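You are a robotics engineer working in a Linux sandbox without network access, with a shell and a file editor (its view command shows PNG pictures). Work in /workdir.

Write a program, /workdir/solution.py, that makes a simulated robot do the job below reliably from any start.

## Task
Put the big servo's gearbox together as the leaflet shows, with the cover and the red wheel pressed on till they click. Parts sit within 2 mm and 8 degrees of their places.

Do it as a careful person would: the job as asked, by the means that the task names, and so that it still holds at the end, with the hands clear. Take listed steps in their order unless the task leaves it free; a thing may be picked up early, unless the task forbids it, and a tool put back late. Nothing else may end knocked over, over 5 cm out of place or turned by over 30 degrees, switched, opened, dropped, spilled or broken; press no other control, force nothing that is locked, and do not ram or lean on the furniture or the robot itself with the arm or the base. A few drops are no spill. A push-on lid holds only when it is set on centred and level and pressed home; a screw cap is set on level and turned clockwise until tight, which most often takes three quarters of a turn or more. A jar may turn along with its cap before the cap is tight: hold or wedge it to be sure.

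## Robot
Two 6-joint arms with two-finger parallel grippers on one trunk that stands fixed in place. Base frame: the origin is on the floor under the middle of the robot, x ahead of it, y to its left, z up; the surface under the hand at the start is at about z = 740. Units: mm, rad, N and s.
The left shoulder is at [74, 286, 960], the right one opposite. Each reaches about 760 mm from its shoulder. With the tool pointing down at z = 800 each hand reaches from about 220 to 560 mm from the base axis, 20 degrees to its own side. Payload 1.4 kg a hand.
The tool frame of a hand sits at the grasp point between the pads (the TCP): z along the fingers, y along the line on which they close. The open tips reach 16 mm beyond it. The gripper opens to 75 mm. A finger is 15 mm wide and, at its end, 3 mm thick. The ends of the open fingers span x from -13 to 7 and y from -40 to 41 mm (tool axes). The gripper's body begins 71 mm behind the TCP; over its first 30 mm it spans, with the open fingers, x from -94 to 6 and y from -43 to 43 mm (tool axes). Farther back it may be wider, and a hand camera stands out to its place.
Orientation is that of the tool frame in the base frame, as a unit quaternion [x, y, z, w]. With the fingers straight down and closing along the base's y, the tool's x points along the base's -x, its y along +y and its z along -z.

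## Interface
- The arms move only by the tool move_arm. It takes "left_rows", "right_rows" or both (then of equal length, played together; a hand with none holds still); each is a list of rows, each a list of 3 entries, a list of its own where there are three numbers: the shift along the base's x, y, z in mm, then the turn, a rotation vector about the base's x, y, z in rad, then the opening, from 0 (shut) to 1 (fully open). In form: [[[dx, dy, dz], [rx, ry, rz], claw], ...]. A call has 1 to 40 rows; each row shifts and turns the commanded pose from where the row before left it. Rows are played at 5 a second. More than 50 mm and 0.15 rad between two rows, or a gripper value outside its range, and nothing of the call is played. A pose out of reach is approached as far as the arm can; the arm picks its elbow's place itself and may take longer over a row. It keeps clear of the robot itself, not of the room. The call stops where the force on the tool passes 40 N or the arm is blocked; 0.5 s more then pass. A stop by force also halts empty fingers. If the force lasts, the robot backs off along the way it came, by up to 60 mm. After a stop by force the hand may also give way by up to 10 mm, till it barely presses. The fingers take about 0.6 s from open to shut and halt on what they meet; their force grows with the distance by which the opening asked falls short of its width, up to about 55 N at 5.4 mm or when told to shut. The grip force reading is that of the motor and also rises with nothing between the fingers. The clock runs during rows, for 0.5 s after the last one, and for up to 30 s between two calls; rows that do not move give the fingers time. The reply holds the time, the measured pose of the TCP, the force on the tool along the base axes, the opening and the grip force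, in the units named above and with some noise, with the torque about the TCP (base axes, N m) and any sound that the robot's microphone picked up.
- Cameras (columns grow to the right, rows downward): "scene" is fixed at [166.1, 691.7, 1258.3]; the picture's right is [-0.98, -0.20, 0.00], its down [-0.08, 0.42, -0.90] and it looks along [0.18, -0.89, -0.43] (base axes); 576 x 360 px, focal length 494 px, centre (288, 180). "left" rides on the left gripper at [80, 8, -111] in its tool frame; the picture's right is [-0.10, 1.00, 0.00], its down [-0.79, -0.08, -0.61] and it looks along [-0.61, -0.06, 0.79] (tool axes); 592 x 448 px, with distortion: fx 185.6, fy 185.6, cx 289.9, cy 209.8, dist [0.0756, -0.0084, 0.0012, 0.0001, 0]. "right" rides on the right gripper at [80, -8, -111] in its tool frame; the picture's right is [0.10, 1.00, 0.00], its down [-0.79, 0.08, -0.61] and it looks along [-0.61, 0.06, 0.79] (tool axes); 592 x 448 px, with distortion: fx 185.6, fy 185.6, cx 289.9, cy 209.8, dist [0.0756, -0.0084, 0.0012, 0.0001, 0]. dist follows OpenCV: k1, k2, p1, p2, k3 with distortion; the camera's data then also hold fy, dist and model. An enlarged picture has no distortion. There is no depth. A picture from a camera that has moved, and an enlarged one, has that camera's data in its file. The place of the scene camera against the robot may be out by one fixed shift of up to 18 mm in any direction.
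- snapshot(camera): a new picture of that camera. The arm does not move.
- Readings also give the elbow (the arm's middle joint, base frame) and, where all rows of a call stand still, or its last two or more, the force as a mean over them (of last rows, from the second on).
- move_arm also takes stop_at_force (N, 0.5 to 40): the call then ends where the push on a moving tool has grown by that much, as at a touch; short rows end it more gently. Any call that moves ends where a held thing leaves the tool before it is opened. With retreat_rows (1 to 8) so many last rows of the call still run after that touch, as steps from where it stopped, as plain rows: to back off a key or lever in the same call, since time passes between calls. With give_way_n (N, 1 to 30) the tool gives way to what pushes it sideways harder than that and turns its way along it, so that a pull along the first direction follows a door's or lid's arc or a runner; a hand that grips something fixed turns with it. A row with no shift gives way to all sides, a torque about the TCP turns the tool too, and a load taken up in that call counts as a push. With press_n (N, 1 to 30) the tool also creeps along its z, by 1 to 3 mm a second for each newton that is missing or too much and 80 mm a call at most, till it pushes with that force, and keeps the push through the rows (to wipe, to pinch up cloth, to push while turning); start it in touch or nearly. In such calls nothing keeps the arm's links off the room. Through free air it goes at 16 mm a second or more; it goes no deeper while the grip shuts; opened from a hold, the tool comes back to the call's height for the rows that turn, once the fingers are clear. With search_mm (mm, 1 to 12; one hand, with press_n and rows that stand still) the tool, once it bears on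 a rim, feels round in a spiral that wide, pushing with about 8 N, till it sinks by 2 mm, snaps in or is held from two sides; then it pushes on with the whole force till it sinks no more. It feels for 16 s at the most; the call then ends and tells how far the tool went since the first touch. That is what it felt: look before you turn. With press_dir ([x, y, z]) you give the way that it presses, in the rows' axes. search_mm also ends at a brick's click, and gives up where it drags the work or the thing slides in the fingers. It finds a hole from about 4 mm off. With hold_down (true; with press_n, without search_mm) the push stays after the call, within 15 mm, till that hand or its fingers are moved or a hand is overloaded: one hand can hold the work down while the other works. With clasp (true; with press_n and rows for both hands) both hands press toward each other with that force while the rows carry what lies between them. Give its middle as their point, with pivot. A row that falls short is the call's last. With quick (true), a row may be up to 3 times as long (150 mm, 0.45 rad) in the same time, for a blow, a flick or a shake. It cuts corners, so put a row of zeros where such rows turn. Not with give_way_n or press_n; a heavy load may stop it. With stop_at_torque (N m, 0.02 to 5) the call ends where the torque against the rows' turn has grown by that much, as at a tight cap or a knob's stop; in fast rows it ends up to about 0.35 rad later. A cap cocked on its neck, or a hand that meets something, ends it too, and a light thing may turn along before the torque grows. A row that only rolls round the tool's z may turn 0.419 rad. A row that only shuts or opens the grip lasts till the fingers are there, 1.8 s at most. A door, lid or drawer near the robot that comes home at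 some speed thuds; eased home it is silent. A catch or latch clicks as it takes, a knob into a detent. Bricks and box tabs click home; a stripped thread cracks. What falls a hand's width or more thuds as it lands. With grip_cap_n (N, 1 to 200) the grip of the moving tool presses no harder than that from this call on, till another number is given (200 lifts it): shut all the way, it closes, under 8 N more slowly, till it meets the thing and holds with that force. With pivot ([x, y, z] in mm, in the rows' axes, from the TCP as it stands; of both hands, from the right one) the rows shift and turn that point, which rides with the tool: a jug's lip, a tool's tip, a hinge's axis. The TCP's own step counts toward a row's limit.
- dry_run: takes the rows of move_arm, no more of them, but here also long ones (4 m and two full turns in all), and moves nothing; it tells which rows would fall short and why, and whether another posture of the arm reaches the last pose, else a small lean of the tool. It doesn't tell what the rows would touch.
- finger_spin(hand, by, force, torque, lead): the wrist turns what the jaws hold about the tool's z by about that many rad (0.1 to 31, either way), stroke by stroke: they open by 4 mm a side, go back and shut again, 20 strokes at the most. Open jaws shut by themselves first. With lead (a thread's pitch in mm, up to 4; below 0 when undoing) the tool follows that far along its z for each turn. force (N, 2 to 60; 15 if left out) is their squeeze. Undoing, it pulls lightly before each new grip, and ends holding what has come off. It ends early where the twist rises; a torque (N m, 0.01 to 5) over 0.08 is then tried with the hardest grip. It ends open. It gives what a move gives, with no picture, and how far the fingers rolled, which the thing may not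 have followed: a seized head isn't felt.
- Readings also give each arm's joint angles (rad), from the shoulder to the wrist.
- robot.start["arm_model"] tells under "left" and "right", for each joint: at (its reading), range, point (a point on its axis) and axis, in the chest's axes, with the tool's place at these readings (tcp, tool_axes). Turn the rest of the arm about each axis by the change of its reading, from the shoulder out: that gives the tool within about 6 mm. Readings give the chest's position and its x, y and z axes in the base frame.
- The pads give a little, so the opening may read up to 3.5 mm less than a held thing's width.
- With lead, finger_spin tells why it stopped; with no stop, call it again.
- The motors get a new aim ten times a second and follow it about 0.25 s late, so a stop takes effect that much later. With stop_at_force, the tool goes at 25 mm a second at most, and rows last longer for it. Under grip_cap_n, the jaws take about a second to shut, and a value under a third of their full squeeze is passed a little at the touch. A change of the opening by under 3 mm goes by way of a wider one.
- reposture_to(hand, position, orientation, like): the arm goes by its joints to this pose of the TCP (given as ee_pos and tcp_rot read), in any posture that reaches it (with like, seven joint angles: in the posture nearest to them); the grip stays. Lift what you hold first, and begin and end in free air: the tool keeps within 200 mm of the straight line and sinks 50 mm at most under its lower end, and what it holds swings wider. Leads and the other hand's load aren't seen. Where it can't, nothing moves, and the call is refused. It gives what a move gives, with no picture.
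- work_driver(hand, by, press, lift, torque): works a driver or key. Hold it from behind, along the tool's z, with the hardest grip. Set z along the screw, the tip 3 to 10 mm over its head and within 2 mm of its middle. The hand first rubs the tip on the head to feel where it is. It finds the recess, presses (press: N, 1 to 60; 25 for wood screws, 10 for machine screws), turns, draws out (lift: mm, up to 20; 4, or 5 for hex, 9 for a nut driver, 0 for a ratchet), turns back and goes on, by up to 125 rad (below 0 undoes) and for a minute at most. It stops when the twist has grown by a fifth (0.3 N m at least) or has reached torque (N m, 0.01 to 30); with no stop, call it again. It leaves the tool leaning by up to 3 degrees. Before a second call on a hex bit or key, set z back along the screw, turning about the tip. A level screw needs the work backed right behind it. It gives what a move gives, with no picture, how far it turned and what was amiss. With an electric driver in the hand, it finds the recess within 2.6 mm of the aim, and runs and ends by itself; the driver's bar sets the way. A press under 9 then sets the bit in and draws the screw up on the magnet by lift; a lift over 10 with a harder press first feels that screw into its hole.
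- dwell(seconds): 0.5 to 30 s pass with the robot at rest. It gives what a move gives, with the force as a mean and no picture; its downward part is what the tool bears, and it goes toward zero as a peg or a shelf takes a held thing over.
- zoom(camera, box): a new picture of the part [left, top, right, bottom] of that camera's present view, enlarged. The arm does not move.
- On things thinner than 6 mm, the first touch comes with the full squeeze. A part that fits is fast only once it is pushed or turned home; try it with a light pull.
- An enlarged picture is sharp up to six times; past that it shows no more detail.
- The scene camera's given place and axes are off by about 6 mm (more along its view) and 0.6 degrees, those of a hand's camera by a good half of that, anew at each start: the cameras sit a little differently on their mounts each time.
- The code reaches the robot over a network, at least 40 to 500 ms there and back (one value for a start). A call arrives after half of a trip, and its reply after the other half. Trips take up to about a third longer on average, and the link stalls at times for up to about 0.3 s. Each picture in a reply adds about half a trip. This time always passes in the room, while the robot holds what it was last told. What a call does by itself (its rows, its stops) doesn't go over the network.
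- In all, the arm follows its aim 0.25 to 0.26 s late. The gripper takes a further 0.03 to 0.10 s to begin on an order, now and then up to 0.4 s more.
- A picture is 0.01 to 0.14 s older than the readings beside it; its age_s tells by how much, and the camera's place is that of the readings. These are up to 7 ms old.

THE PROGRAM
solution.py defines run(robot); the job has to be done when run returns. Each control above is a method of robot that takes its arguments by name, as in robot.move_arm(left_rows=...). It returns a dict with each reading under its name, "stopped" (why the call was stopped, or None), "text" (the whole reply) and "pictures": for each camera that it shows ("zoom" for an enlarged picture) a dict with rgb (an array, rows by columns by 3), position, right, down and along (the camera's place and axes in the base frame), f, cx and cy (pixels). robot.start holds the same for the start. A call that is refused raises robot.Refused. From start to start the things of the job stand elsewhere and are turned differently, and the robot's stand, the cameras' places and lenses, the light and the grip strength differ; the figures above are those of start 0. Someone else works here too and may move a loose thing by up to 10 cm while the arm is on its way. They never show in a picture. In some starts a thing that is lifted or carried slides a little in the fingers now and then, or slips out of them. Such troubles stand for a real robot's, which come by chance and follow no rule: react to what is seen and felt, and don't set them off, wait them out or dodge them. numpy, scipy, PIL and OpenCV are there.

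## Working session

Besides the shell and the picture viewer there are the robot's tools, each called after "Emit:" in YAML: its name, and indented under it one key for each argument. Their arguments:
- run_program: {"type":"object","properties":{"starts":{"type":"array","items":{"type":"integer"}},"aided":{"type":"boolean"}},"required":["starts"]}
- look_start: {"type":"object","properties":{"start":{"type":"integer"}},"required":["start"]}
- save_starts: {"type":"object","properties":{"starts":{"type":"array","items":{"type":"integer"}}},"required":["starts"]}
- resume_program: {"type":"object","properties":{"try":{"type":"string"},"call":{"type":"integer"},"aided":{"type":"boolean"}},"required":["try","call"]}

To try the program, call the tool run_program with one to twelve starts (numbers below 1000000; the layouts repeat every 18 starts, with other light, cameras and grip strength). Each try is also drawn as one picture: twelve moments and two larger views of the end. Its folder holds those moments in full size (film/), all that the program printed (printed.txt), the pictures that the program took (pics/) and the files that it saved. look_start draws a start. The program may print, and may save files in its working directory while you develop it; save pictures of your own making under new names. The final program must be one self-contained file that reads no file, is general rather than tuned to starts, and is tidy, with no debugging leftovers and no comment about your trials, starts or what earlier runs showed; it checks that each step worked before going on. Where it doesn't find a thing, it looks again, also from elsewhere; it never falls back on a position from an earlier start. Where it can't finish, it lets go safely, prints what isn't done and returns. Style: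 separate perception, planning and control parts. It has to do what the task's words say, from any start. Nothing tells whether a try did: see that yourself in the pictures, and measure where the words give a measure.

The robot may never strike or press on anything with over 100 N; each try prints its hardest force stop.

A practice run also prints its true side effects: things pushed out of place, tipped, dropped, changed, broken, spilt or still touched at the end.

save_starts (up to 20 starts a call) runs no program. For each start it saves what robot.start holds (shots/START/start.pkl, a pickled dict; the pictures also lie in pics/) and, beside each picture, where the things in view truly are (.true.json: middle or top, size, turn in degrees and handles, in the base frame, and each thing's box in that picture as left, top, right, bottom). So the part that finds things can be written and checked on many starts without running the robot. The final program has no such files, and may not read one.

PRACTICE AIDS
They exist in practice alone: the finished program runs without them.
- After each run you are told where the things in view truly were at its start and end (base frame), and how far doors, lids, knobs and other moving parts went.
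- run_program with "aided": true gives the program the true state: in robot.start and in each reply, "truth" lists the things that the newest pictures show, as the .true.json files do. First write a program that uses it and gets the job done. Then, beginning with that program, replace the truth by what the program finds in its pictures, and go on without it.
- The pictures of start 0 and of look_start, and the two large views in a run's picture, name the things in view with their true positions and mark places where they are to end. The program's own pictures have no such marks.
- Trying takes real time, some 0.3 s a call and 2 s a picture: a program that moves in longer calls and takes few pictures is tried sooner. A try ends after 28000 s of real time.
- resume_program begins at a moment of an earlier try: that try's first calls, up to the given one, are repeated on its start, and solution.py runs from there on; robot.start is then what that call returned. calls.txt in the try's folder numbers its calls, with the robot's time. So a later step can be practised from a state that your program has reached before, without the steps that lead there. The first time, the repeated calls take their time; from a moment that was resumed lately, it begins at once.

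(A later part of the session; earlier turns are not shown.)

View /workdir/runs/054_start3002/film.png

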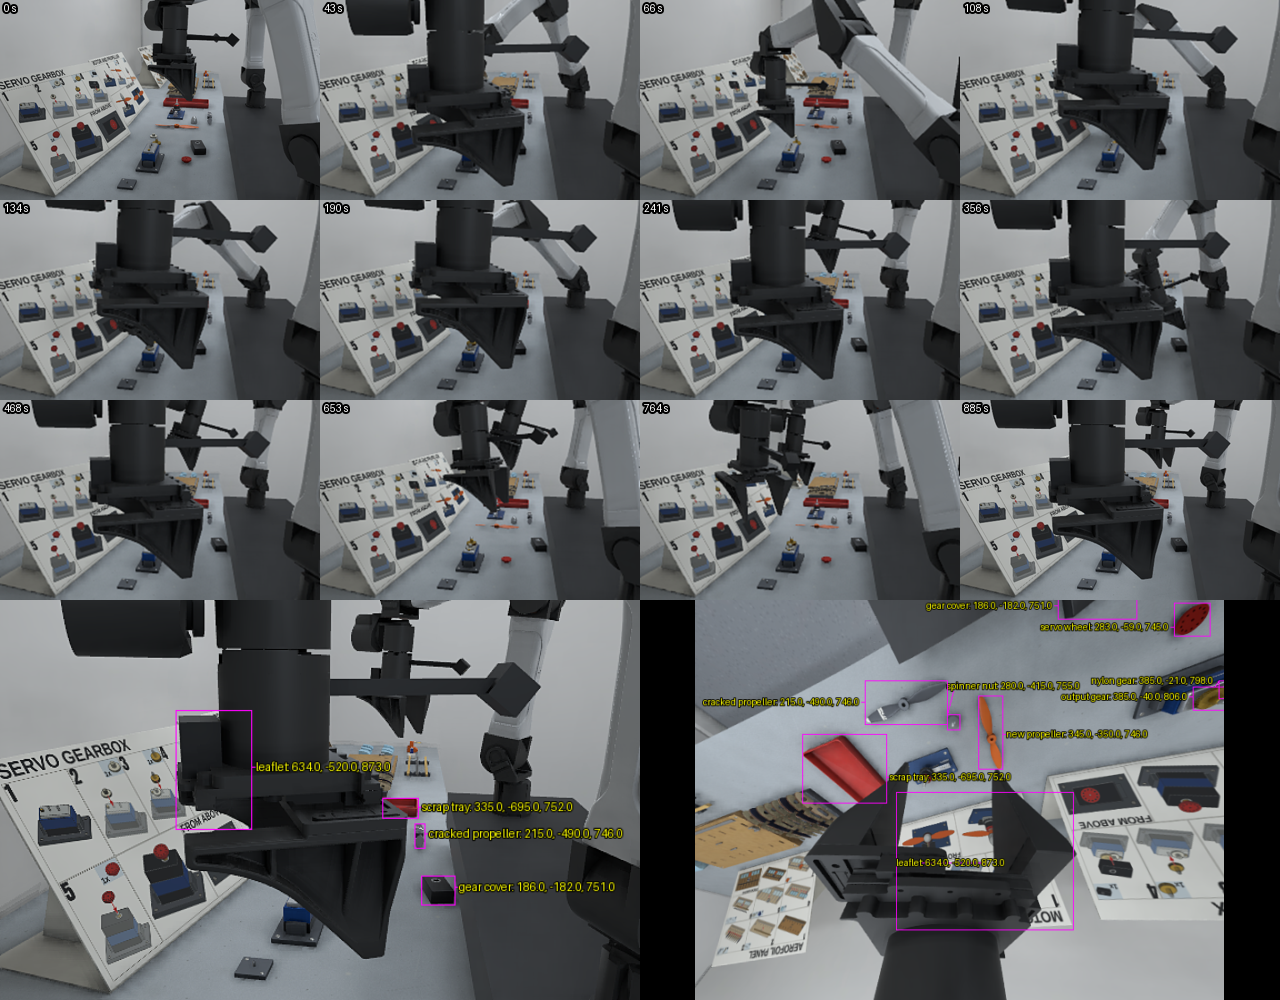

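```bash
cd /workdir; cat src/f_arm.py src/h_planner.py
```

```text
# ======================================================================================
# Control: one arm with its gripper
# ======================================================================================

FULL_OPENING = 75.0
DOWN = np.diag([-1.0, 1.0, -1.0])
WAIST, SHOULDER, ELBOW, WRIST_PITCH, WRIST_YAW, WRIST_ROLL = range(6)


def hand_pose(position, yaw, pitch=0.0):
    """Fingers down, with the wrist on the side that yaw points to. pitch swings the tips toward the camera."""
    return pose(position, rot_matrix([0, 0, yaw]) @ rot_matrix([0, pitch, 0]) @ DOWN)


def hand_yaw(tool):
    return yaw_of(tool @ pose(rotation=DOWN))


class Stuck(Trouble):
    """A thing does not go where it should."""


class Unreachable(Trouble):
    """No posture of the arm gets the hand there."""


class Arm:
    """Moves an arm in the calibrated frame.

    Each joint is a spring between its aim and its angle, held by friction. trail has, for either
    direction, how far the aim is ahead of a sliding joint; it is learnt as the arm moves.
    """

    STIFFNESS = 1000.0 * np.array([80, 80, 80, 10, 10, 10])
    FRICTION = np.array([0.005, 0.029, 0.018, 0.013, 0.012, 0.017])
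    SAG = np.array([0, 0.003, 0.005, 0, 0, 0])
    STICTION = 0.010
    STRAIGHTEST = 0.48
    GUARDED = np.vstack([box("hand", *sides).along_edges(12) for sides in (
        ((-20, 11), (-50, 50), (-71, FINGERTIP)), ((-94, 11), (-70, 70), (-140, -71)), ((55, 105), (-30, 30), (-135, -100)))])

    def __init__(self, robot, side, calibration):
        self.robot, self.side, self.calibration = robot, side, calibration
        self.chain, self.sign = calibration.chains[side], 1 if side == "left" else -1
        self.aim, self.aim_unsure = self.chain.home.copy(), False
        self.trail = np.array([-self.FRICTION, self.FRICTION]) - self.SAG
        self.kick = np.full((2, 6), 0.004)
        self.opening = FULL_OPENING
        self.heard = ""
        self.note(robot.start)
        self.rest = self.joints

    def note(self, reply):
        rough = np.array(reply[self.side + "_joint angles"])[JOINTS]
        self.joints = self.chain.blend(tool_reading(reply, self.side), rough)
        self.width = reply[self.side + "_grip_width"]
        self.force = np.array(reply.get(self.side + "_mean force", reply[self.side + "_wrist_force"]), float)
        self.heard += str(reply.get("heard", ""))
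        self.reply = reply

    @property
    def tool(self):
        return self.calibration.tool(self.side, self.joints)

    @property
    def camera(self):
        return self.calibration.camera(self.side, self.joints)

    @property
    def snapped(self):
        """Whether a catch has been heard to take, and not to let go since."""
        return max(self.heard.rfind("snap"), self.heard.rfind("click")) > self.heard.rfind("pop")

    @property
    def loaded(self):
        return self.opening == 0 and self.width > 2

    def heading(self, point):
        """The direction from the shoulder to a point."""
        return np.arctan2(point[1] - self.chain.points[0, 1], point[0] - self.chain.points[0, 0])

    def jacobian(self, point):
        return self.chain.jacobian(self.joints + self.calibration.zeros(self.side), point)[1]

    def lead(self, direction):
        """How far the aim has to be ahead of joints that slide in the given direction (-1 to 1 each)."""
        return self.trail.mean(0) + np.asarray(direction) * (self.trail[1] - self.trail[0]) / 2

    def platform_room(self, joints):
        """How far the hand is from where the robot keeps it off its own platform, with the aim led downward or not."""
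        aims = joints, joints + self.lead(np.eye(6)[SHOULDER]) + self.STICTION * np.eye(6)[SHOULDER]
        return min(PLATFORM.distance(apply(self.chain.forward(aim), self.GUARDED)) for aim in aims)

    def joints_for(self, target):
        """The joint readings at which the tool is at target, or None."""
        zeros = self.calibration.zeros(self.side)
        joints = self.chain.solve(target, self.natural(target) + zeros)
        if joints is None or self.chain.margin(joints - zeros) < 0.04 or (joints - zeros)[ELBOW] < self.STRAIGHTEST:
            return None
        return joints - zeros

    def natural(self, target):
        """Elbow-up joint angles that face target, with the wrist turned to its yaw."""
        reach = target[:3, 3] - self.chain.points[0]
        home = self.chain.tool[:3, 3] - self.chain.points[0]
        swing = wrap(np.arctan2(reach[1], reach[0]) - np.arctan2(home[1], home[0]))
        roll = yaw_of(target) - yaw_of(self.chain.tool) - swing
        joints = np.array([self.chain.home[0] + swing * np.sign(self.chain.axes[0, 2]), 0.7, 1.4, 1.0, np.pi / 2, 0])
        joints[5] = wrap(self.chain.home[5] + roll * np.sign(self.chain.axes[5, 2]))
        return joints

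    def goal_for(self, target):
        goal = self.joints_for(target)
        if goal is None:
            raise Unreachable(f"the {self.side} arm cannot reach {target[:3, 3].round()}")
        return goal

    def within_reach(self, target):
        """The target, with the fingers leaning away from the shoulder as far as it takes to reach it."""
        across = unit(np.cross(target[:3, 3] - self.chain.points[0], [0, 0, 1]))
        for lean in np.arange(0, 0.9, 0.05):
            leaning = pose(target[:3, 3], rot_matrix(across * lean) @ target[:3, :3])
            joints = self.joints_for(leaning)
            if joints is not None and self.chain.margin(joints) > 0.1:
                return leaning
        return target

    def play(self, path, opening=None, **options):
        """Commands the joint angles of path, one row each, or more where a row would be too long."""
        self.opening = self.opening if opening is None else float(np.clip(opening, 0, FULL_OPENING))
        aims = [self.aim]
        for aim in np.clip(path, self.chain.range[:, 0] + 0.002, self.chain.range[:, 1] - 0.002):
            step = offset(self.chain.forward(aims[-1]), self.chain.forward(aim))
            count = int(max(np.linalg.norm(step[:3]) / 46, np.linalg.norm(step[3:]) / 0.14)) + 1
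            aims += list(np.linspace(aims[-1], aim, count + 1)[1:])
        for first in range(0, len(aims) - 1, 40):
            poses = [self.chain.forward(aim) for aim in aims[first:first + 41]]
            rows = [[(b[:3, 3] - a[:3, 3]).tolist(), rot_vector(b[:3, :3] @ a[:3, :3].T).tolist(), self.opening / FULL_OPENING]
                    for a, b in zip(poses, poses[1:])]
            self.note(self.robot.move_arm(**{self.side + "_rows": rows}, **options))
            self.aim = aims[first + len(rows)]
            if self.reply["stopped"] or "out of reach" in self.reply["text"]:
                self.aim, self.rest, self.aim_unsure = self.joints + self.lead(0), self.joints, True
                break
        return self.reply

    def reset_aim(self):
        """After a stop, gives the arm a known aim again. The hand has to be in free air."""
        aim = self.joints + self.lead(0)
        goal = self.chain.forward(aim)
        try:
            self.note(self.robot.reposture_to(hand=self.side, position=goal[:3, 3].tolist(), like=np.insert(aim, 2, 0).tolist(),
                                              orientation=Rotation.from_matrix(goal[:3, :3]).as_quat().tolist()))
            self.aim, self.rest = aim, self.joints
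        except self.robot.Refused as refusal:
            print(refusal)
        self.aim_unsure = False

    def line(self, start, goal, step):
        """Joint angles that take the tool along a straight line, easing in and out."""
        a, b = self.chain.forward(start), self.chain.forward(goal)
        shift, sweep = b[:3, 3] - a[:3, 3], np.abs(goal - start)
        count = int(max(np.linalg.norm(shift) / step, sweep[WAIST] / 0.12, np.linalg.norm(offset(a, b)[3:]) / 0.125)) + 3
        speeds = np.minimum(np.minimum(np.arange(count) + 1, np.arange(count, 0, -1)), 3.0)
        path = []
        for share in np.cumsum(speeds) / speeds.sum():
            near = start + share * (goal - start)
            joints = self.chain.solve(pose(a[:3, 3] + share * shift, self.chain.forward(near)[:3, :3]), near)
            path.append(near if joints is None or self.chain.margin(joints) < 0.02 else joints)
        return path

    def go(self, *targets, opening=None, step=40.0, free=True):
        """Takes the tool through the targets in straight lines, with the aim led ahead by the friction."""
        path, start = [], self.joints
        for target in targets:
            line = self.line(start, self.goal_for(target), step)
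            travel = line[-1] - ([start] + line)[len(line) // 2 - 1]
            lead = self.lead(np.sign(travel) * (np.abs(travel) > 0.003))
            path += [joints + lead for joints in [start] + line]
            start = line[-1]
        self.play(path + path[-1:], opening)
        self.settle()
        if free and not self.aim_unsure and np.abs(travel[:WRIST_PITCH]).max() < 0.15:
            self._learn(np.sign(travel) * (np.abs(travel) > 0.01))

    def settle(self):
        """Waits until the joints have come to rest."""
        for _ in range(6):
            before = self.joints
            self.note(self.robot.dwell(seconds=0.5))
            if np.abs(self.joints - before).max() < 0.004:
                break
        self.rest = self.joints

    def _learn(self, direction):
        """Puts the surplus lead of joints that have slid freely down to their friction."""
        surplus = (self.aim - self.joints - self.lead(direction)) * (direction != 0)
        self.trail += np.clip(surplus, -0.015, 0.015) * (0.18 + 0.07 * np.array([-direction, direction]))

    def grip(self, opening, rows=5, **options):
        """Moves the fingers while the joints rest in the middle of their friction."""
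        return self.play([self.rest + self.lead(0)] * rows, opening, **options)

    def squeeze(self):
        self.grip(0, 6, grip_cap_n=200)

    def release(self, opening):
        """Eases the grip off by degrees before it opens, so that no strained finger flicks what it held."""
        for cap in (25, 12, 5):
            self.play([self.aim] * 2, grip_cap_n=cap)
        self.grip(opening)

    def turns_for(self, point, shift, yaw=0.0):
        """The turns of shoulder and wrist that shift a point of the hand and turn it about the vertical."""
        used = [SHOULDER, WRIST_PITCH, WRIST_YAW, WRIST_ROLL]
        turns = np.zeros(6)
        turns[used] = np.linalg.solve(self.jacobian(point)[np.ix_([0, 1, 2, 5], used)], np.r_[shift, yaw])
        return turns

    def creep(self, turns):
        """Turns joints by less than they would jump when they break loose, with a short pulse whose height is learnt."""
        way, wanted = np.sign(turns), np.minimum(np.abs(turns), 0.008)
        which, before = ((way > 0).astype(int), np.arange(6)), self.joints
        self.play([self.rest + self.lead(way) + way * (self.kick[which] + 2.5 * wanted), self.rest + self.lead(0)])
        self.rest = np.where(way, self.joints, self.rest)
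        self.kick[which] += np.clip(1.2 * (wanted - (self.joints - before) * way), -0.006, 0.005) * np.abs(way)
        self.kick = np.clip(self.kick, -0.012, 0.03)

    def miss(self, held, goal):
        """The turns that take a frame in the hand to the position and yaw of goal, and the mm that each of them makes."""
        place = self.tool @ held
        turns = self.turns_for(place[:3, 3], (goal - place)[:3, 3], wrap(yaw_of(goal) - yaw_of(place)))
        lever = np.linalg.norm(self.jacobian(place[:3, 3])[:3], axis=0)
        lever[WRIST_ROLL] = 30
        return turns, np.abs(turns * lever)

    def steer(self, held, goal, tolerance):
        """Nudges each joint until its share of the miss is within its tolerance."""
        for _ in range(10):
            if self.aim_unsure:
                raise Stuck(f"the {self.side} arm has been stopped on its way")
            turns, miss = self.miss(held, goal)
            if (miss < tolerance).all():
                break
            self.creep(turns * (miss > 0.8 * tolerance))

    def ease(self, turns):
        """Slides joints by a little. If the hand is blocked, it pushes with a few newtons at most."""
        aim = np.where(turns, self.joints, self.rest) + self.lead(np.sign(turns)) + turns
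        self.play([(self.aim + aim) / 2, aim])
        self.rest = np.where(turns, self.joints, self.rest)

    def lower(self, point, depth):
        """Eases a point of the hand straight down, by depth or a little more."""
        turns = self.turns_for(point, [0, 0, -depth]) * np.isin(range(6), [SHOULDER, WRIST_PITCH])
        self.ease(turns + self.STICTION * np.eye(6)[SHOULDER])

    def touch_down(self, point, depth):
        """Lowers a point of the hand in small steps until it comes to rest on something, by depth at most."""
        for _ in range(int(depth / 4)):
            before = self.tool[2, 3]
            self.lower(point, 4.5)
            if before - self.tool[2, 3] < 1:
                break

    def push(self, point, force, rows=3):
        """Presses a point of the hand down with force. Each joint is wound up by its share, so the hand stays put."""
        wind_up = self.jacobian(point)[:3].T @ [0, 0, -force] / self.STIFFNESS
        aim = self.rest + wind_up + self.lead(np.eye(6)[SHOULDER])
        return self.play(list(np.linspace(self.aim, aim, rows + 1)[1:]) + [aim] * 2)

    def press(self, point, forces):
        """Pushes harder and harder until a catch is heard to take."""
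        for force in forces:
            if self.snapped or self.aim_unsure:
                break
            self.push(point, force, 2)
        self.push(point, 3, 2)

    def wiggle(self, point, force, shove, angles):
        """Shoves a point of the hand to and fro along each of the angles while it bears down with force."""
        wind_up = self.jacobian(point)[:3].T / self.STIFFNESS[:, None]
        middle = self.rest + wind_up @ [0, 0, -force] + self.lead(np.eye(6)[SHOULDER])
        path = [middle]
        for angle in angles:
            swing = wind_up @ [shove * np.cos(angle), shove * np.sin(angle), 0]
            path += [middle + share * swing for share in (0.6, 1, 1, 0, -0.6, -1, -1, 0)]
        return self.play(path + [middle])


# ======================================================================================
# Planning: which arm takes a part, and how it holds it
# ======================================================================================

def grasp_pose(grip, place, yaw, pitch):
    """The tool pose that holds a part between the fingertips, with the hand turned as near to yaw as the grip allows."""
    turn = yaw - yaw_of(place)
    if grip.turn is not None:
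        turn -= wrap(turn - grip.turn, np.pi)
    return place @ hand_pose([0, 0, grip.tips + 3 + 4 * abs(pitch)], turn, pitch) @ pose([-PAD_MIDDLE, 0, 3 - FINGERTIP])


class Move:
    """An arm takes a part with this grip, pitch and yaw, and sets it down at spot, or in its seat if that is None.

    A move without an arm says that there is none.
    """

    def __init__(self, cost, arm=None, grip=None, pitch=0.0, yaw=0.0, final_yaw=0.0, spot=None):
        self.cost, self.arm, self.grip, self.spot = cost, arm, grip, spot
        self.pitch, self.yaw, self.final_yaw = pitch, yaw, final_yaw

    def over(self, place, height):
        """The tool pose so high above the grasp of the part at place."""
        return pose([0, 0, height]) @ grasp_pose(self.grip, place, self.yaw, self.pitch)


def hand_points(opening):
    """Points on the fingers, the gripper's body and the camera, in the tool frame."""
    body = np.mgrid[-94:7:25, -43:44:43, -71:-70].reshape(3, -1).T
    camera = np.mgrid[20:106:17, -30:31:20, -115:-84:30].reshape(3, -1).T
    return np.vstack([solid.along_edges(5) for solid in fingers(opening).solids] + [body, camera])


class Planner:
    PITCHES = (0.0, -0.12, -0.24, 0.18, -0.36, 0.36, -0.48, -0.6, -0.72)
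    SEAT_COSTS = {0.0: 0, -0.12: 0, -0.24: 0, -0.36: 0.5, -0.48: 4, -0.6: 9}
    TURNS = np.radians(sorted(range(-100, 101, 20), key=abs))
    DETOUR, REPEAT = 7.0, 1.5
    PAST_BALANCE = pose([0, -18.8, 0], rot_matrix([-0.95, 0, 0])) @ pose([0, -11.1, 0])

    def __init__(self, calibration, bench):
        self.calibration, self.bench = calibration, bench
        self.arms, self.tries = [], []

    def note_try(self, arm, part, place, yaw):
        """Makes it less likely that the same hold is tried at the same place again."""
        self.tries.append((arm, part, place[:3, 3], yaw))

    def _tried(self, arm, part, place, yaw):
        return sum(one is arm and thing is part and np.linalg.norm(where - place[:3, 3]) < 20 and abs(wrap(turn - yaw)) < 0.3
                   for one, thing, where, turn in self.tries)

    @staticmethod
    def _strain(arm, tool):
        """How badly the arm can be steered at this pose: with a straight elbow, near a joint's stop or near the platform."""
        joints = arm.joints_for(tool)
        if joints is None:
            return np.inf
        margin, room = arm.chain.margin(joints), arm.platform_room(joints)
        if margin < 0.1 or room < 5:
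            return np.inf
        return (max(1.15 - joints[ELBOW], 0) / 0.3) ** 2 + (max(0.3 - margin, 0) / 0.15) ** 2 + (max(20 - room, 0) / 5) ** 2

    def _crowding(self, arm, part, place, tool, points, obstacles):
        """How near the hand comes to other things, and how much of the part they hide from its camera."""
        points, eye = apply(tool, points), (tool @ self.calibration.mount(arm.side))[:3, 3]
        outline = corners_of(part.model, place)
        room, hidden = np.clip(self.bench.room(points), 4, 18), PLATFORM.hit(eye - [10, 0, 0], outline - eye) < 1
        for model, where in obstacles:
            if np.linalg.norm(where[:2, 3] - place[:2, 3]) < model.radius + 130:
                local, local_eye, local_outline = (apply(inverse(where), p) for p in (points, eye, outline))
                for solid in model.solids:
                    room = min(room, solid.distance(local))
                    hidden |= solid.hit(local_eye, local_outline - local_eye) < 1
        if room < 2 or points[:, 2].min() < outline[:, 2].min() + 0.5:
            return np.inf
        return ((18 - room) / 6) ** 2 + 8 * hidden.mean()

    def _holds(self, part, place, obstacles, grips, pitch_costs):
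        """The lowest cost and the yaw for it, for each arm and each way in which the part can sit in its hand."""
        best = {}
        for arm, grip in itertools.product(self.arms, grips):
            points, heading = hand_points(grip.opening), arm.heading(place[:3, 3])
            yaws = heading + self.TURNS if part.round else yaw_of(place) + grip.turn + np.array([0, np.pi])
            for pitch, (k, yaw) in itertools.product(pitch_costs, enumerate(yaws)):
                tool, way = grasp_pose(grip, place, yaw, pitch), (arm, grip, pitch, 0 if part.round else k)
                lowest = best.get(way, (np.inf,))[0]
                cost = pitch_costs[pitch] + (pitch / 0.3) ** 2 / 2 + (wrap(yaw - heading) / 2) ** 2
                cost += 3 * grip.tight + self.REPEAT * self._tried(arm, part, place, yaw)
                if cost < lowest:
                    cost += self._strain(arm, tool)
                if cost < lowest:
                    cost += self._crowding(arm, part, place, tool, points, obstacles)
                if cost < lowest:
                    best[way] = cost, yaw
        return best

    @staticmethod
    def _join(sources, targets, weight, spot=None):
        moves = [Move(cost + weight * targets[way][0], *way[:3], yaw, targets[way][1], spot)
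                 for way, (cost, yaw) in sources.items() if way in targets]
        return min(moves, key=lambda move: move.cost, default=Move(np.inf))

    def plan(self, part, place, obstacles, spots):
        """The next move: into the seat, or to one of the bare spots if the part is much better taken from there."""
        pitches = dict.fromkeys(self.PITCHES, 0)
        sources = self._holds(part, place, obstacles, part.grips, pitches)
        seats = self._holds(part, self.calibration.servo @ part.seat, (), part.grips[:1], self.SEAT_COSTS)
        best = self._join(sources, seats, 2)
        if sources and best.cost > self.DETOUR + self._join(sources, sources, 0).cost + self._join(seats, seats, 1).cost:
            grips = part.grips[:1] if best.cost < 2 * self.DETOUR else part.grips
            for spot, yaw in itertools.product(self._choose(spots()), (0.0,) if part.round else np.arange(8) * np.pi / 4):
                there = upright([*spot, BENCH], yaw)
                holds = self._holds(part, there, obstacles, grips, pitches)
                move = self._join(sources, holds, 1, there)
                move.cost += self._join(holds, seats, 2).cost + self.DETOUR
                best = min(best, move, key=lambda one: one.cost)
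        return best

    def plan_tipping(self, place, obstacles, spots):
        """The move that takes the cover from its side and holds it over a bare spot, tipped past its balance."""
        holds = self._holds(SIDEWAYS, place, obstacles, SIDEWAYS.grips, dict.fromkeys(self.PITCHES, 0))
        best, points = Move(np.inf), hand_points(FULL_OPENING)
        for spot, turn in itertools.product(self._choose(spots), np.arange(12) * np.pi / 6):
            there = upright([*spot, BENCH], turn) @ self.PAST_BALANCE
            for (arm, grip, pitch, _), (cost, yaw) in holds.items():
                tool = there @ inverse(place) @ grasp_pose(grip, place, yaw, pitch)
                cost += max(BENCH + 18 - apply(tool, points)[:, 2].min(), 0) ** 2 / 4
                if cost < best.cost:
                    cost += self._strain(arm, tool)
                if cost < best.cost:
                    cost += self._crowding(arm, SIDEWAYS, there, tool, points, obstacles)
                best = min(best, Move(cost, arm, grip, pitch, yaw, spot=there), key=lambda move: move.cost)
        return best

    def _choose(self, spots):
        """Of the spots that are well clear of the platform, the handiest for both arms and the one for each of them."""
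        spots = spots[spots[:, 0] > PLATFORM.points[:, 0].max() + 120]
        if not len(spots):
            return []
        strain = np.array([np.abs(np.linalg.norm(spots - arm.chain.points[0][:2], axis=1) - 330) for arm in self.arms])
        return spots[np.unique([(np.array(share) @ strain ** 2).argmin() for share in ((1, 1), (1, 0.15), (0.15, 1))])]
```

```bash
cd /workdir; cat src/j_job.py; cat runs/054_start3002/calls.txt | cut -c1-200 | tail -150
```

```text
# ======================================================================================
# Control: the job
# ======================================================================================

class Job:
    PARKING = (260, 400, 980)
    STATIONS = [((295, 170, 1010), 0.0, -0.25), ((290, 150, 980), -0.2, 0.1), ((400, 200, 960), -0.7, -0.15),
                ((330, 260, 980), 0.2, -0.25)]
    TRAVEL = 100.0
    ATTEMPTS = 12

    def __init__(self, robot):
        self.calibration = Calibration(robot.start)
        self.eyes = Eyes(robot, self.calibration)
        self.arms = [Arm(robot, side, self.calibration) for side in SIDES]
        self.bench = Bench()
        self.planner = Planner(self.calibration, self.bench)
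        self.troubles = (Trouble, robot.Refused, np.linalg.LinAlgError)
        self.fitted, self.places, self.views, self.parked = [], {}, [], set()
        self.assembly, self.watch, self.origin = SERVO, None, None

    @property
    def fixtures(self):
        return [] if self.calibration.servo is None else [(self.assembly, self.calibration.servo)]

    # ---- getting about

    def rise(self, arm, height=BENCH + TRAVEL + 26):
        if arm.tool[2, 3] < height - 3:
            arm.go(arm.within_reach(pose([0, 0, height - arm.tool[2, 3]]) @ arm.tool), step=25)
        if arm.aim_unsure:
            arm.reset_aim()

    def park(self, arm):
        if arm not in self.parked:
            self.rise(arm)
            position = np.multiply(self.PARKING, [1, arm.sign, 1])
            arm.go(hand_pose(position, arm.heading(position)))
            self.parked.add(arm)

    def call_up(self, arm):
        """Gets the other arm out of the way and this one clear of the bench."""
        for other in self.arms:
            if other is not arm:
                self.park(other)
        self.parked.discard(arm)
        self.rise(arm)

    def hover(self, arm, place, turn, height, pitch):
        """Takes the open hand over a place, or as near to that as it comfortably reaches."""
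        above = place[:3, 3] + [0, 0, height]
        outward = (above - arm.chain.points[0]) * [1, 1, 0]
        above -= unit(outward) * max(np.linalg.norm(outward) - 480, 0)
        self.call_up(arm)
        arm.go(arm.within_reach(hand_pose(above, arm.heading(above) + turn, pitch)), opening=FULL_OPENING)

    # ---- finding things

    def survey(self, station):
        """Looks at the bench from above with both hands."""
        position, yaw, pitch = station
        for arm in sorted(self.arms, key=lambda one: one.sign * one.tool[1, 3]):
            self.rise(arm)
            self.parked.discard(arm)
            tool = hand_pose(np.multiply(position, [1, arm.sign, 1]), arm.sign * yaw, pitch)
            arm.go(arm.within_reach(tool), opening=FULL_OPENING)
        self.views = [self.eyes.ahead(arm) for arm in self.arms]

    def find_servo(self):
        for station in self.STATIONS * 2:
            self.survey(station)
            for arm, wide in zip(self.arms, self.views):
                guess = search([wide], SERVO)
                if guess is not None:
                    view = self.eyes.close(arm, corners_of(SERVO, guess), 20)
                    fit = servo_sighting(view, guess)
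                    if fit is not None:
                        self.calibration.add(arm.side, view.joints, fit, True)
            if self.calibration.servo is not None:
                return
        raise NotFound("the servo is not found")

    def calibrate(self, arm):
        """Looks at the servo from several sides, to learn where this hand truly is. True if that has worked."""
        knows_mount, sightings = False, 0
        for stance in ((0, 135, 0), (1, 115, 0), (-1, 110, 0), (0, 110, -0.35), (0.5, 150, -0.2), (-0.5, 130, -0.2)):
            self.hover(arm, self.calibration.servo, *stance)
            knows_mount = knows_mount or self.eyes.learn_mount(arm)
            slack = 12 if sightings else 35
            view = self.eyes.close(arm, corners_of(SERVO, self.calibration.servo), slack)
            sightings += self.eyes.learn_servo(view, slack)
            if knows_mount and sightings == 4:
                break
        return knows_mount and sightings >= 2

    def note_parts(self):
        self.bench.note(self.views, self.fixtures)
        for part in PARTS[len(self.fitted):]:
            found = search(self.views, part.model, self.fixtures, self.bench.allowed(part))
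            self.places[part] = self.places.get(part) if found is None else found

    def find(self, part):
        for _ in range(2):
            for station in self.STATIONS:
                if self.places[part] is None:
                    self.survey(station)
                    self.note_parts()
            if self.places[part] is not None:
                return self.places[part]
            self.bench.misses.clear()
        raise NotFound(f"the {part.name} is not found")

    def bare_spots(self, part):
        self.survey(self.STATIONS[0])
        return bare_spots(self.views, self.fixtures, part.model.radius + 22)

    def look_at(self, arm, part, slack):
        """Measures a part from close by."""
        expected, self.places[part] = self.places[part], None
        view = self.eyes.close(arm, corners_of(part.model, expected), slack + 6)
        seen = measure(view, part.model, expected, self.fixtures, slack)
        if seen is None:
            self.bench.misses.append((part, expected))
            raise Lost(f"the {part.name} is not where it was")
        self.places[part] = levelled(seen)
        if not part.round and abs(wrap(yaw_of(seen) - yaw_of(expected))) > np.pi / 2:
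            raise Lost(f"the {part.name} lies the other way round")
        return self.places[part]

    def look_at_fallen(self, part):
        """Looks at a part that seems to lie on its side from either side. Returns its pose once its top is seen, or None."""
        guess = self.places[part]
        nearer_first = sorted(self.planner.arms, key=lambda one: -one.sign * guess[1, 3])
        for arm, way in itertools.product(nearer_first, (1, -1)):
            beside = upright(footing(part.model, guess)[:3, 3] + 90 * way * guess[:3, 2], arm.heading(guess[:3, 3]))
            self.hover(arm, beside @ pose([45, 0, 0]), 0, 135, -0.2)
            self.places[part] = measure_fallen(self.eyes.close(arm, corners_of(part.model, guess), 22), guess, self.fixtures)
            if self.places[part] is not None:
                return self.places[part]
        self.bench.misses.append((part, guess))
        return None

    def protrusion(self, arm, part):
        """How far the part stands proud of its seat, or None if it is not seen in it from any side."""
        for stance in (None, (0.7, 125, -0.1), (-0.7, 125, -0.1)):
            if stance:
                self.hover(arm, self.calibration.servo, *stance)
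            servo = self.calibration.servo
            view = self.eyes.close(arm, apply(servo, Watch.BODY), 25)
            fit = view.fit(self.assembly, [servo], [(part.model, servo @ part.seat)], (3, 3, 3, 0.005, 0.005, 0.02), 8, 0.7)
            servo = view.camera @ fit.place if fit.share > 0.5 else servo
            place = measure(view, part.model, servo @ part.seat, [(self.assembly, servo)], 20 if stance else 4)
            if place is not None:
                self.places[part] = levelled(place)
                miss = inverse(servo @ part.seat) @ place
                if np.linalg.norm(miss[:2, 3]) < 2 and miss[2, 3] < 3 and tilt_of(miss) < 0.1:
                    return miss[2, 3]
        return None

    # ---- handling a part

    def line_up(self, part, move, height, tolerance):
        """Steers the open fingers to that height over their grasp. Returns the turns of the joints that are left."""
        for allowed in (1.5, 1.5, 2, 3):
            place = self.look_at(move.arm, part, 4)
            held = inverse(move.over(place, height)) @ place
            turns, miss = move.arm.miss(held, place)
            if (miss < allowed * tolerance).all():
                return turns
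            move.arm.steer(held, place, tolerance)
        raise Stuck(f"the fingers do not get round the {part.name}")

    def reach_for(self, part, move):
        """Brings the open fingers down on either side of the part."""
        arm, place = move.arm, self.places[part]
        rim = part.model.height - move.grip.tips + 6 if move.grip.tight else 0
        self.call_up(arm)
        arm.go(*(arm.within_reach(move.over(place, height)) for height in (self.TRAVEL, 50 + rim)), opening=move.grip.opening)
        arm.go(move.over(self.look_at(arm, part, 22), rim + 14), step=15)
        arm.go(move.over(self.look_at(arm, part, 7), rim + 1), step=8, free=False)
        if move.grip.tight:
            turns = self.line_up(part, move, rim - 7, np.array([np.inf, np.inf, np.inf, 0.6, 0.6, 1.0]))
            arm.ease(np.eye(6)[SHOULDER] * (turns[SHOULDER] + 0.014))
            arm.lower(arm.tool[:3, 3], 4)
            self.line_up(part, move, 0, np.array([np.inf, 2, np.inf, 4, 4, np.inf]))
        else:
            self.line_up(part, move, 0, np.array([np.inf, 0.8, np.inf, 1.5, 1.2, np.inf if part.round else 1.5]))

    def pick(self, part, move):
        arm = move.arm
        self.reach_for(part, move)
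        place, self.places[part] = self.places[part], None
        if place[2, 3] < BENCH + 20:
            self.origin = place[:2, 3], move.yaw
        arm.squeeze()
        if not move.grip.holds(arm.width):
            raise Lost(f"the fingers have missed the {part.name}")
        in_hand = inverse(arm.tool) @ place
        in_hand[1, 3] = 0
        self.watch, arm.heard = Watch(self.eyes, arm, part.model, in_hand, self.assembly), ""
        self.rise(arm, BENCH + self.TRAVEL + arm.tool[2, 3] - place[2, 3])
        self.watch.look_at_part()

    def let_go(self, arm):
        """Opens the fingers a little and draws them straight up."""
        self.watch = None
        arm.release(arm.width + 11)
        arm.go(arm.within_reach(pose([0, 0, 40]) @ arm.tool), step=12)

    def set_down(self, tool):
        """Carries what is held to where this tool pose has it on the bench. Returns its pose, or None if it has slipped out."""
        arm, place = self.watch.arm, None
        self.rise(arm, tool[2, 3] + self.TRAVEL)
        arm.go(arm.within_reach(pose([0, 0, self.TRAVEL]) @ tool), arm.within_reach(pose([0, 0, 12]) @ tool), step=30)
        if arm.loaded:
            arm.touch_down(self.watch.place[:3, 3], 24)
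            place = upright([*self.watch.place[:2, 3], BENCH], yaw_of(self.watch.place))
        self.let_go(arm)
        return place

    def put_down(self, part, spot, yaw):
        """Sets the held part level on the bench, with the hand turned to yaw if it can be."""
        arm, to_tool = self.watch.arm, inverse(self.watch.in_hand)
        tools = [upright([*spot, BENCH], turn - hand_yaw(to_tool)) @ to_tool for turn in (yaw, arm.heading(spot))]
        self.places[part] = self.set_down(min(tools, key=lambda one: arm.joints_for(one) is None))

    def secure(self, arm, part):
        """True if the part, which no hand holds, is in its seat.

        One with a catch has to have been heard to snap in, or else to lie flush after a firm press.
        """
        for presses in range(3):
            proud = self.protrusion(arm, part)
            if proud is None:
                break
            if arm.snapped or not part.snaps or (presses and proud < 0.6):
                return True
            if presses < 2:
                press_from_above(arm, part, self.places[part])
        return False

    def carry_out(self, part, move):
        """True if the move has left the part in its seat."""
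        self.planner.note_try(move.arm, part, self.places[part], move.yaw)
        self.pick(part, move)
        if move.spot is not None:
            self.put_down(part, move.spot[:2, 3], move.final_yaw)
            return False
        self.planner.note_try(move.arm, part, self.calibration.servo @ part.seat, move.final_yaw)
        Fitter(move.arm, part, self.watch, move.final_yaw).fit()
        self.let_go(move.arm)
        return self.secure(move.arm, part)

    def stand_up(self, part, move):
        """Takes the cover from its side by its ends, tips it past its balance and lets it settle on its underside."""
        arm = move.arm
        self.places[SIDEWAYS], self.places[part] = sideways(self.places[part]), None
        self.planner.note_try(arm, SIDEWAYS, self.places[SIDEWAYS], move.yaw)
        self.pick(SIDEWAYS, move)
        self.set_down(move.spot @ inverse(self.watch.in_hand))
        self.look_about(part, move)
        return False

    def look_about(self, part, move):
        """Lifts the empty hand and, if the part's place is unknown, looks for it from there."""
        move.arm.grip(move.grip.opening, 3)
        self.rise(move.arm)
        if self.places[part] is None:
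            self.places[part] = search([self.eyes.wide(move.arm)], part.model, self.fixtures, self.bench.allowed(part))

    def recover(self, part, move):
        """Puts back the part if it is still held, or looks where it has gone. True if that is its seat."""
        arm, carried = move.arm, self.watch is not None
        if carried and arm.loaded:
            self.put_down(part, *self.origin)
            return False
        self.watch = None
        self.look_about(part, move)
        return carried and self.places[part] is None and self.secure(arm, part)

    def attempt(self, part):
        """Moves the part once. True if it has ended in its seat."""
        place = self.find(part)
        others = [(other.model, self.places[other]) for other in PARTS[len(self.fitted) + 1:] if self.places[other] is not None]
        obstacles, spots = self.fixtures + others, lambda: self.bare_spots(part)
        if not fallen(place):
            step, move = self.carry_out, self.planner.plan(part, place, obstacles, spots)
        elif self.look_at_fallen(part) is not None:
            step, move = self.stand_up, self.planner.plan_tipping(sideways(self.places[part]), obstacles, spots())
        else:
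            return False
        if move.arm is None:
            print(f"no hand can take the {part.name} where it seems to lie")
            self.bench.misses.append((part, place))
            self.places[part] = None
            return False
        try:
            return step(part, move)
        except self.troubles as trouble:
            print(trouble)
            return self.recover(part, move)

    def do(self):
        self.find_servo()
        nearer_first = sorted(self.arms, key=lambda one: -one.sign * self.calibration.servo[1, 3])
        self.planner.arms = [arm for arm in nearer_first if self.calibrate(arm) or self.calibrate(arm)]
        self.note_parts()
        for part in PARTS:
            if not any(self.attempt(part) for _ in range(self.ATTEMPTS)):
                raise Stuck(f"the {part.name} could not be fitted")
            self.fitted.append(part)
            self.assembly = assembled(self.fitted)

    def finish(self):
        """Sets down whatever is still held and takes both hands out of the way."""
        for arm in self.arms:
            if arm.loaded:
                arm.touch_down(arm.tool[:3, 3], 160)
                self.let_go(arm)
        for arm in self.arms:
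            self.park(arm)


def run(robot):
    job = Job(robot)
    try:
        job.do()
        print("The gearbox is together.")
    except job.troubles as trouble:
        print(f"Stopped: {trouble}. Not fitted: {', '.join(part.name for part in PARTS if part not in job.fitted)}.")
    try:
        job.finish()
    except job.troubles as trouble:
        print(f"The hands could not be parked: {trouble}.")
324 594.9 s dwell
325 596.9 s move_arm
326 598.0 s dwell
327 598.2 s zoom
328 598.4 s zoom
329 602.6 s move_arm
330 603.7 s dwell
331 606.1 s move_arm
332 607.2 s dwell
333 607.3 s zoom
334 607.6 s zoom
335 619.1 s move_arm
336 620.3 s dwell
337 623.8 s move_arm
338 625.0 s dwell
339 625.1 s zoom
340 628.8 s move_arm
341 630.0 s dwell
342 630.1 s zoom
343 632.8 s move_arm
344 634.8 s move_arm
345 636.0 s dwell
346 636.1 s snapshot
347 642.9 s move_arm
348 644.1 s dwell
349 647.3 s move_arm
350 648.5 s dwell
351 648.6 s zoom
352 648.8 s zoom
353 653.1 s move_arm
354 654.2 s dwell
355 656.5 s move_arm
356 657.6 s dwell
357 657.7 s zoom
358 657.9 s zoom
359 662.0 s move_arm
360 663.1 s dwell
361 665.4 s move_arm
362 666.5 s dwell
363 666.7 s zoom
364 666.9 s zoom
365 677.7 s move_arm
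366 678.8 s dwell
367 681.9 s move_arm
368 683.0 s dwell
369 684.2 s dwell
370 684.3 s zoom
371 686.6 s move_arm
372 687.8 s dwell
373 687.9 s zoom
374 690.2 s move_arm
375 691.3 s dwell
376 691.5 s zoom
377 693.8 s move_arm
378 694.6 s reposture_to
379 698.5 s move_arm
380 699.6 s dwell
381 702.7 s move_arm
382 703.9 s dwell
383 704.0 s zoom
384 704.2 s zoom
385 715.5 s move_arm
386 716.6 s dwell
387 720.1 s move_arm
388 721.2 s dwell
389 721.4 s zoom
390 725.2 s move_arm
391 726.4 s dwell
392 726.5 s zoom
393 729.1 s move_arm
394 731.2 s move_arm
395 732.3 s dwell
396 732.5 s snapshot
397 738.6 s move_arm
398 739.7 s dwell
399 743.0 s move_arm
400 744.1 s dwell
401 744.2 s zoom
402 744.5 s zoom
403 749.2 s move_arm
404 750.3 s dwell
405 752.6 s move_arm
406 753.7 s dwell
407 753.9 s zoom
408 754.1 s zoom
409 758.5 s move_arm
410 759.6 s dwell
411 760.7 s dwell
412 763.2 s move_arm
413 764.4 s dwell
414 764.5 s zoom
415 764.7 s zoom
416 769.9 s move_arm
417 771.0 s dwell
418 774.1 s move_arm
419 775.3 s dwell
420 775.4 s zoom
421 775.6 s zoom
422 779.6 s move_arm
423 780.7 s dwell
424 782.8 s move_arm
425 783.9 s dwell
426 784.1 s zoom
427 784.3 s zoom
428 788.5 s move_arm
429 789.6 s dwell
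430 791.9 s move_arm
431 793.1 s dwell
432 793.2 s zoom
433 793.4 s zoom
434 797.4 s move_arm
435 798.5 s dwell
436 800.8 s move_arm
437 801.9 s dwell
438 802.1 s zoom
439 802.2 s zoom
440 813.8 s move_arm
441 815.0 s dwell
442 818.3 s move_arm
443 819.4 s dwell
444 820.6 s dwell
445 820.7 s zoom
446 823.6 s move_arm
447 824.8 s dwell
448 824.9 s zoom
449 827.4 s move_arm
450 828.5 s dwell
451 828.7 s zoom
452 831.1 s move_arm
453 832.0 s reposture_to
454 836.0 s move_arm
455 837.2 s dwell
456 840.5 s move_arm
457 841.7 s dwell
458 841.8 s zoom
459 842.0 s zoom
460 856.8 s move_arm
461 858.0 s dwell
462 861.5 s move_arm
463 862.6 s dwell
464 862.7 s zoom
465 867.6 s move_arm
466 868.8 s dwell
467 868.9 s zoom
468 871.9 s move_arm
469 873.9 s move_arm
470 875.1 s dwell
471 875.2 s snapshot
472 884.2 s move_arm
473 885.4 s dwell
```

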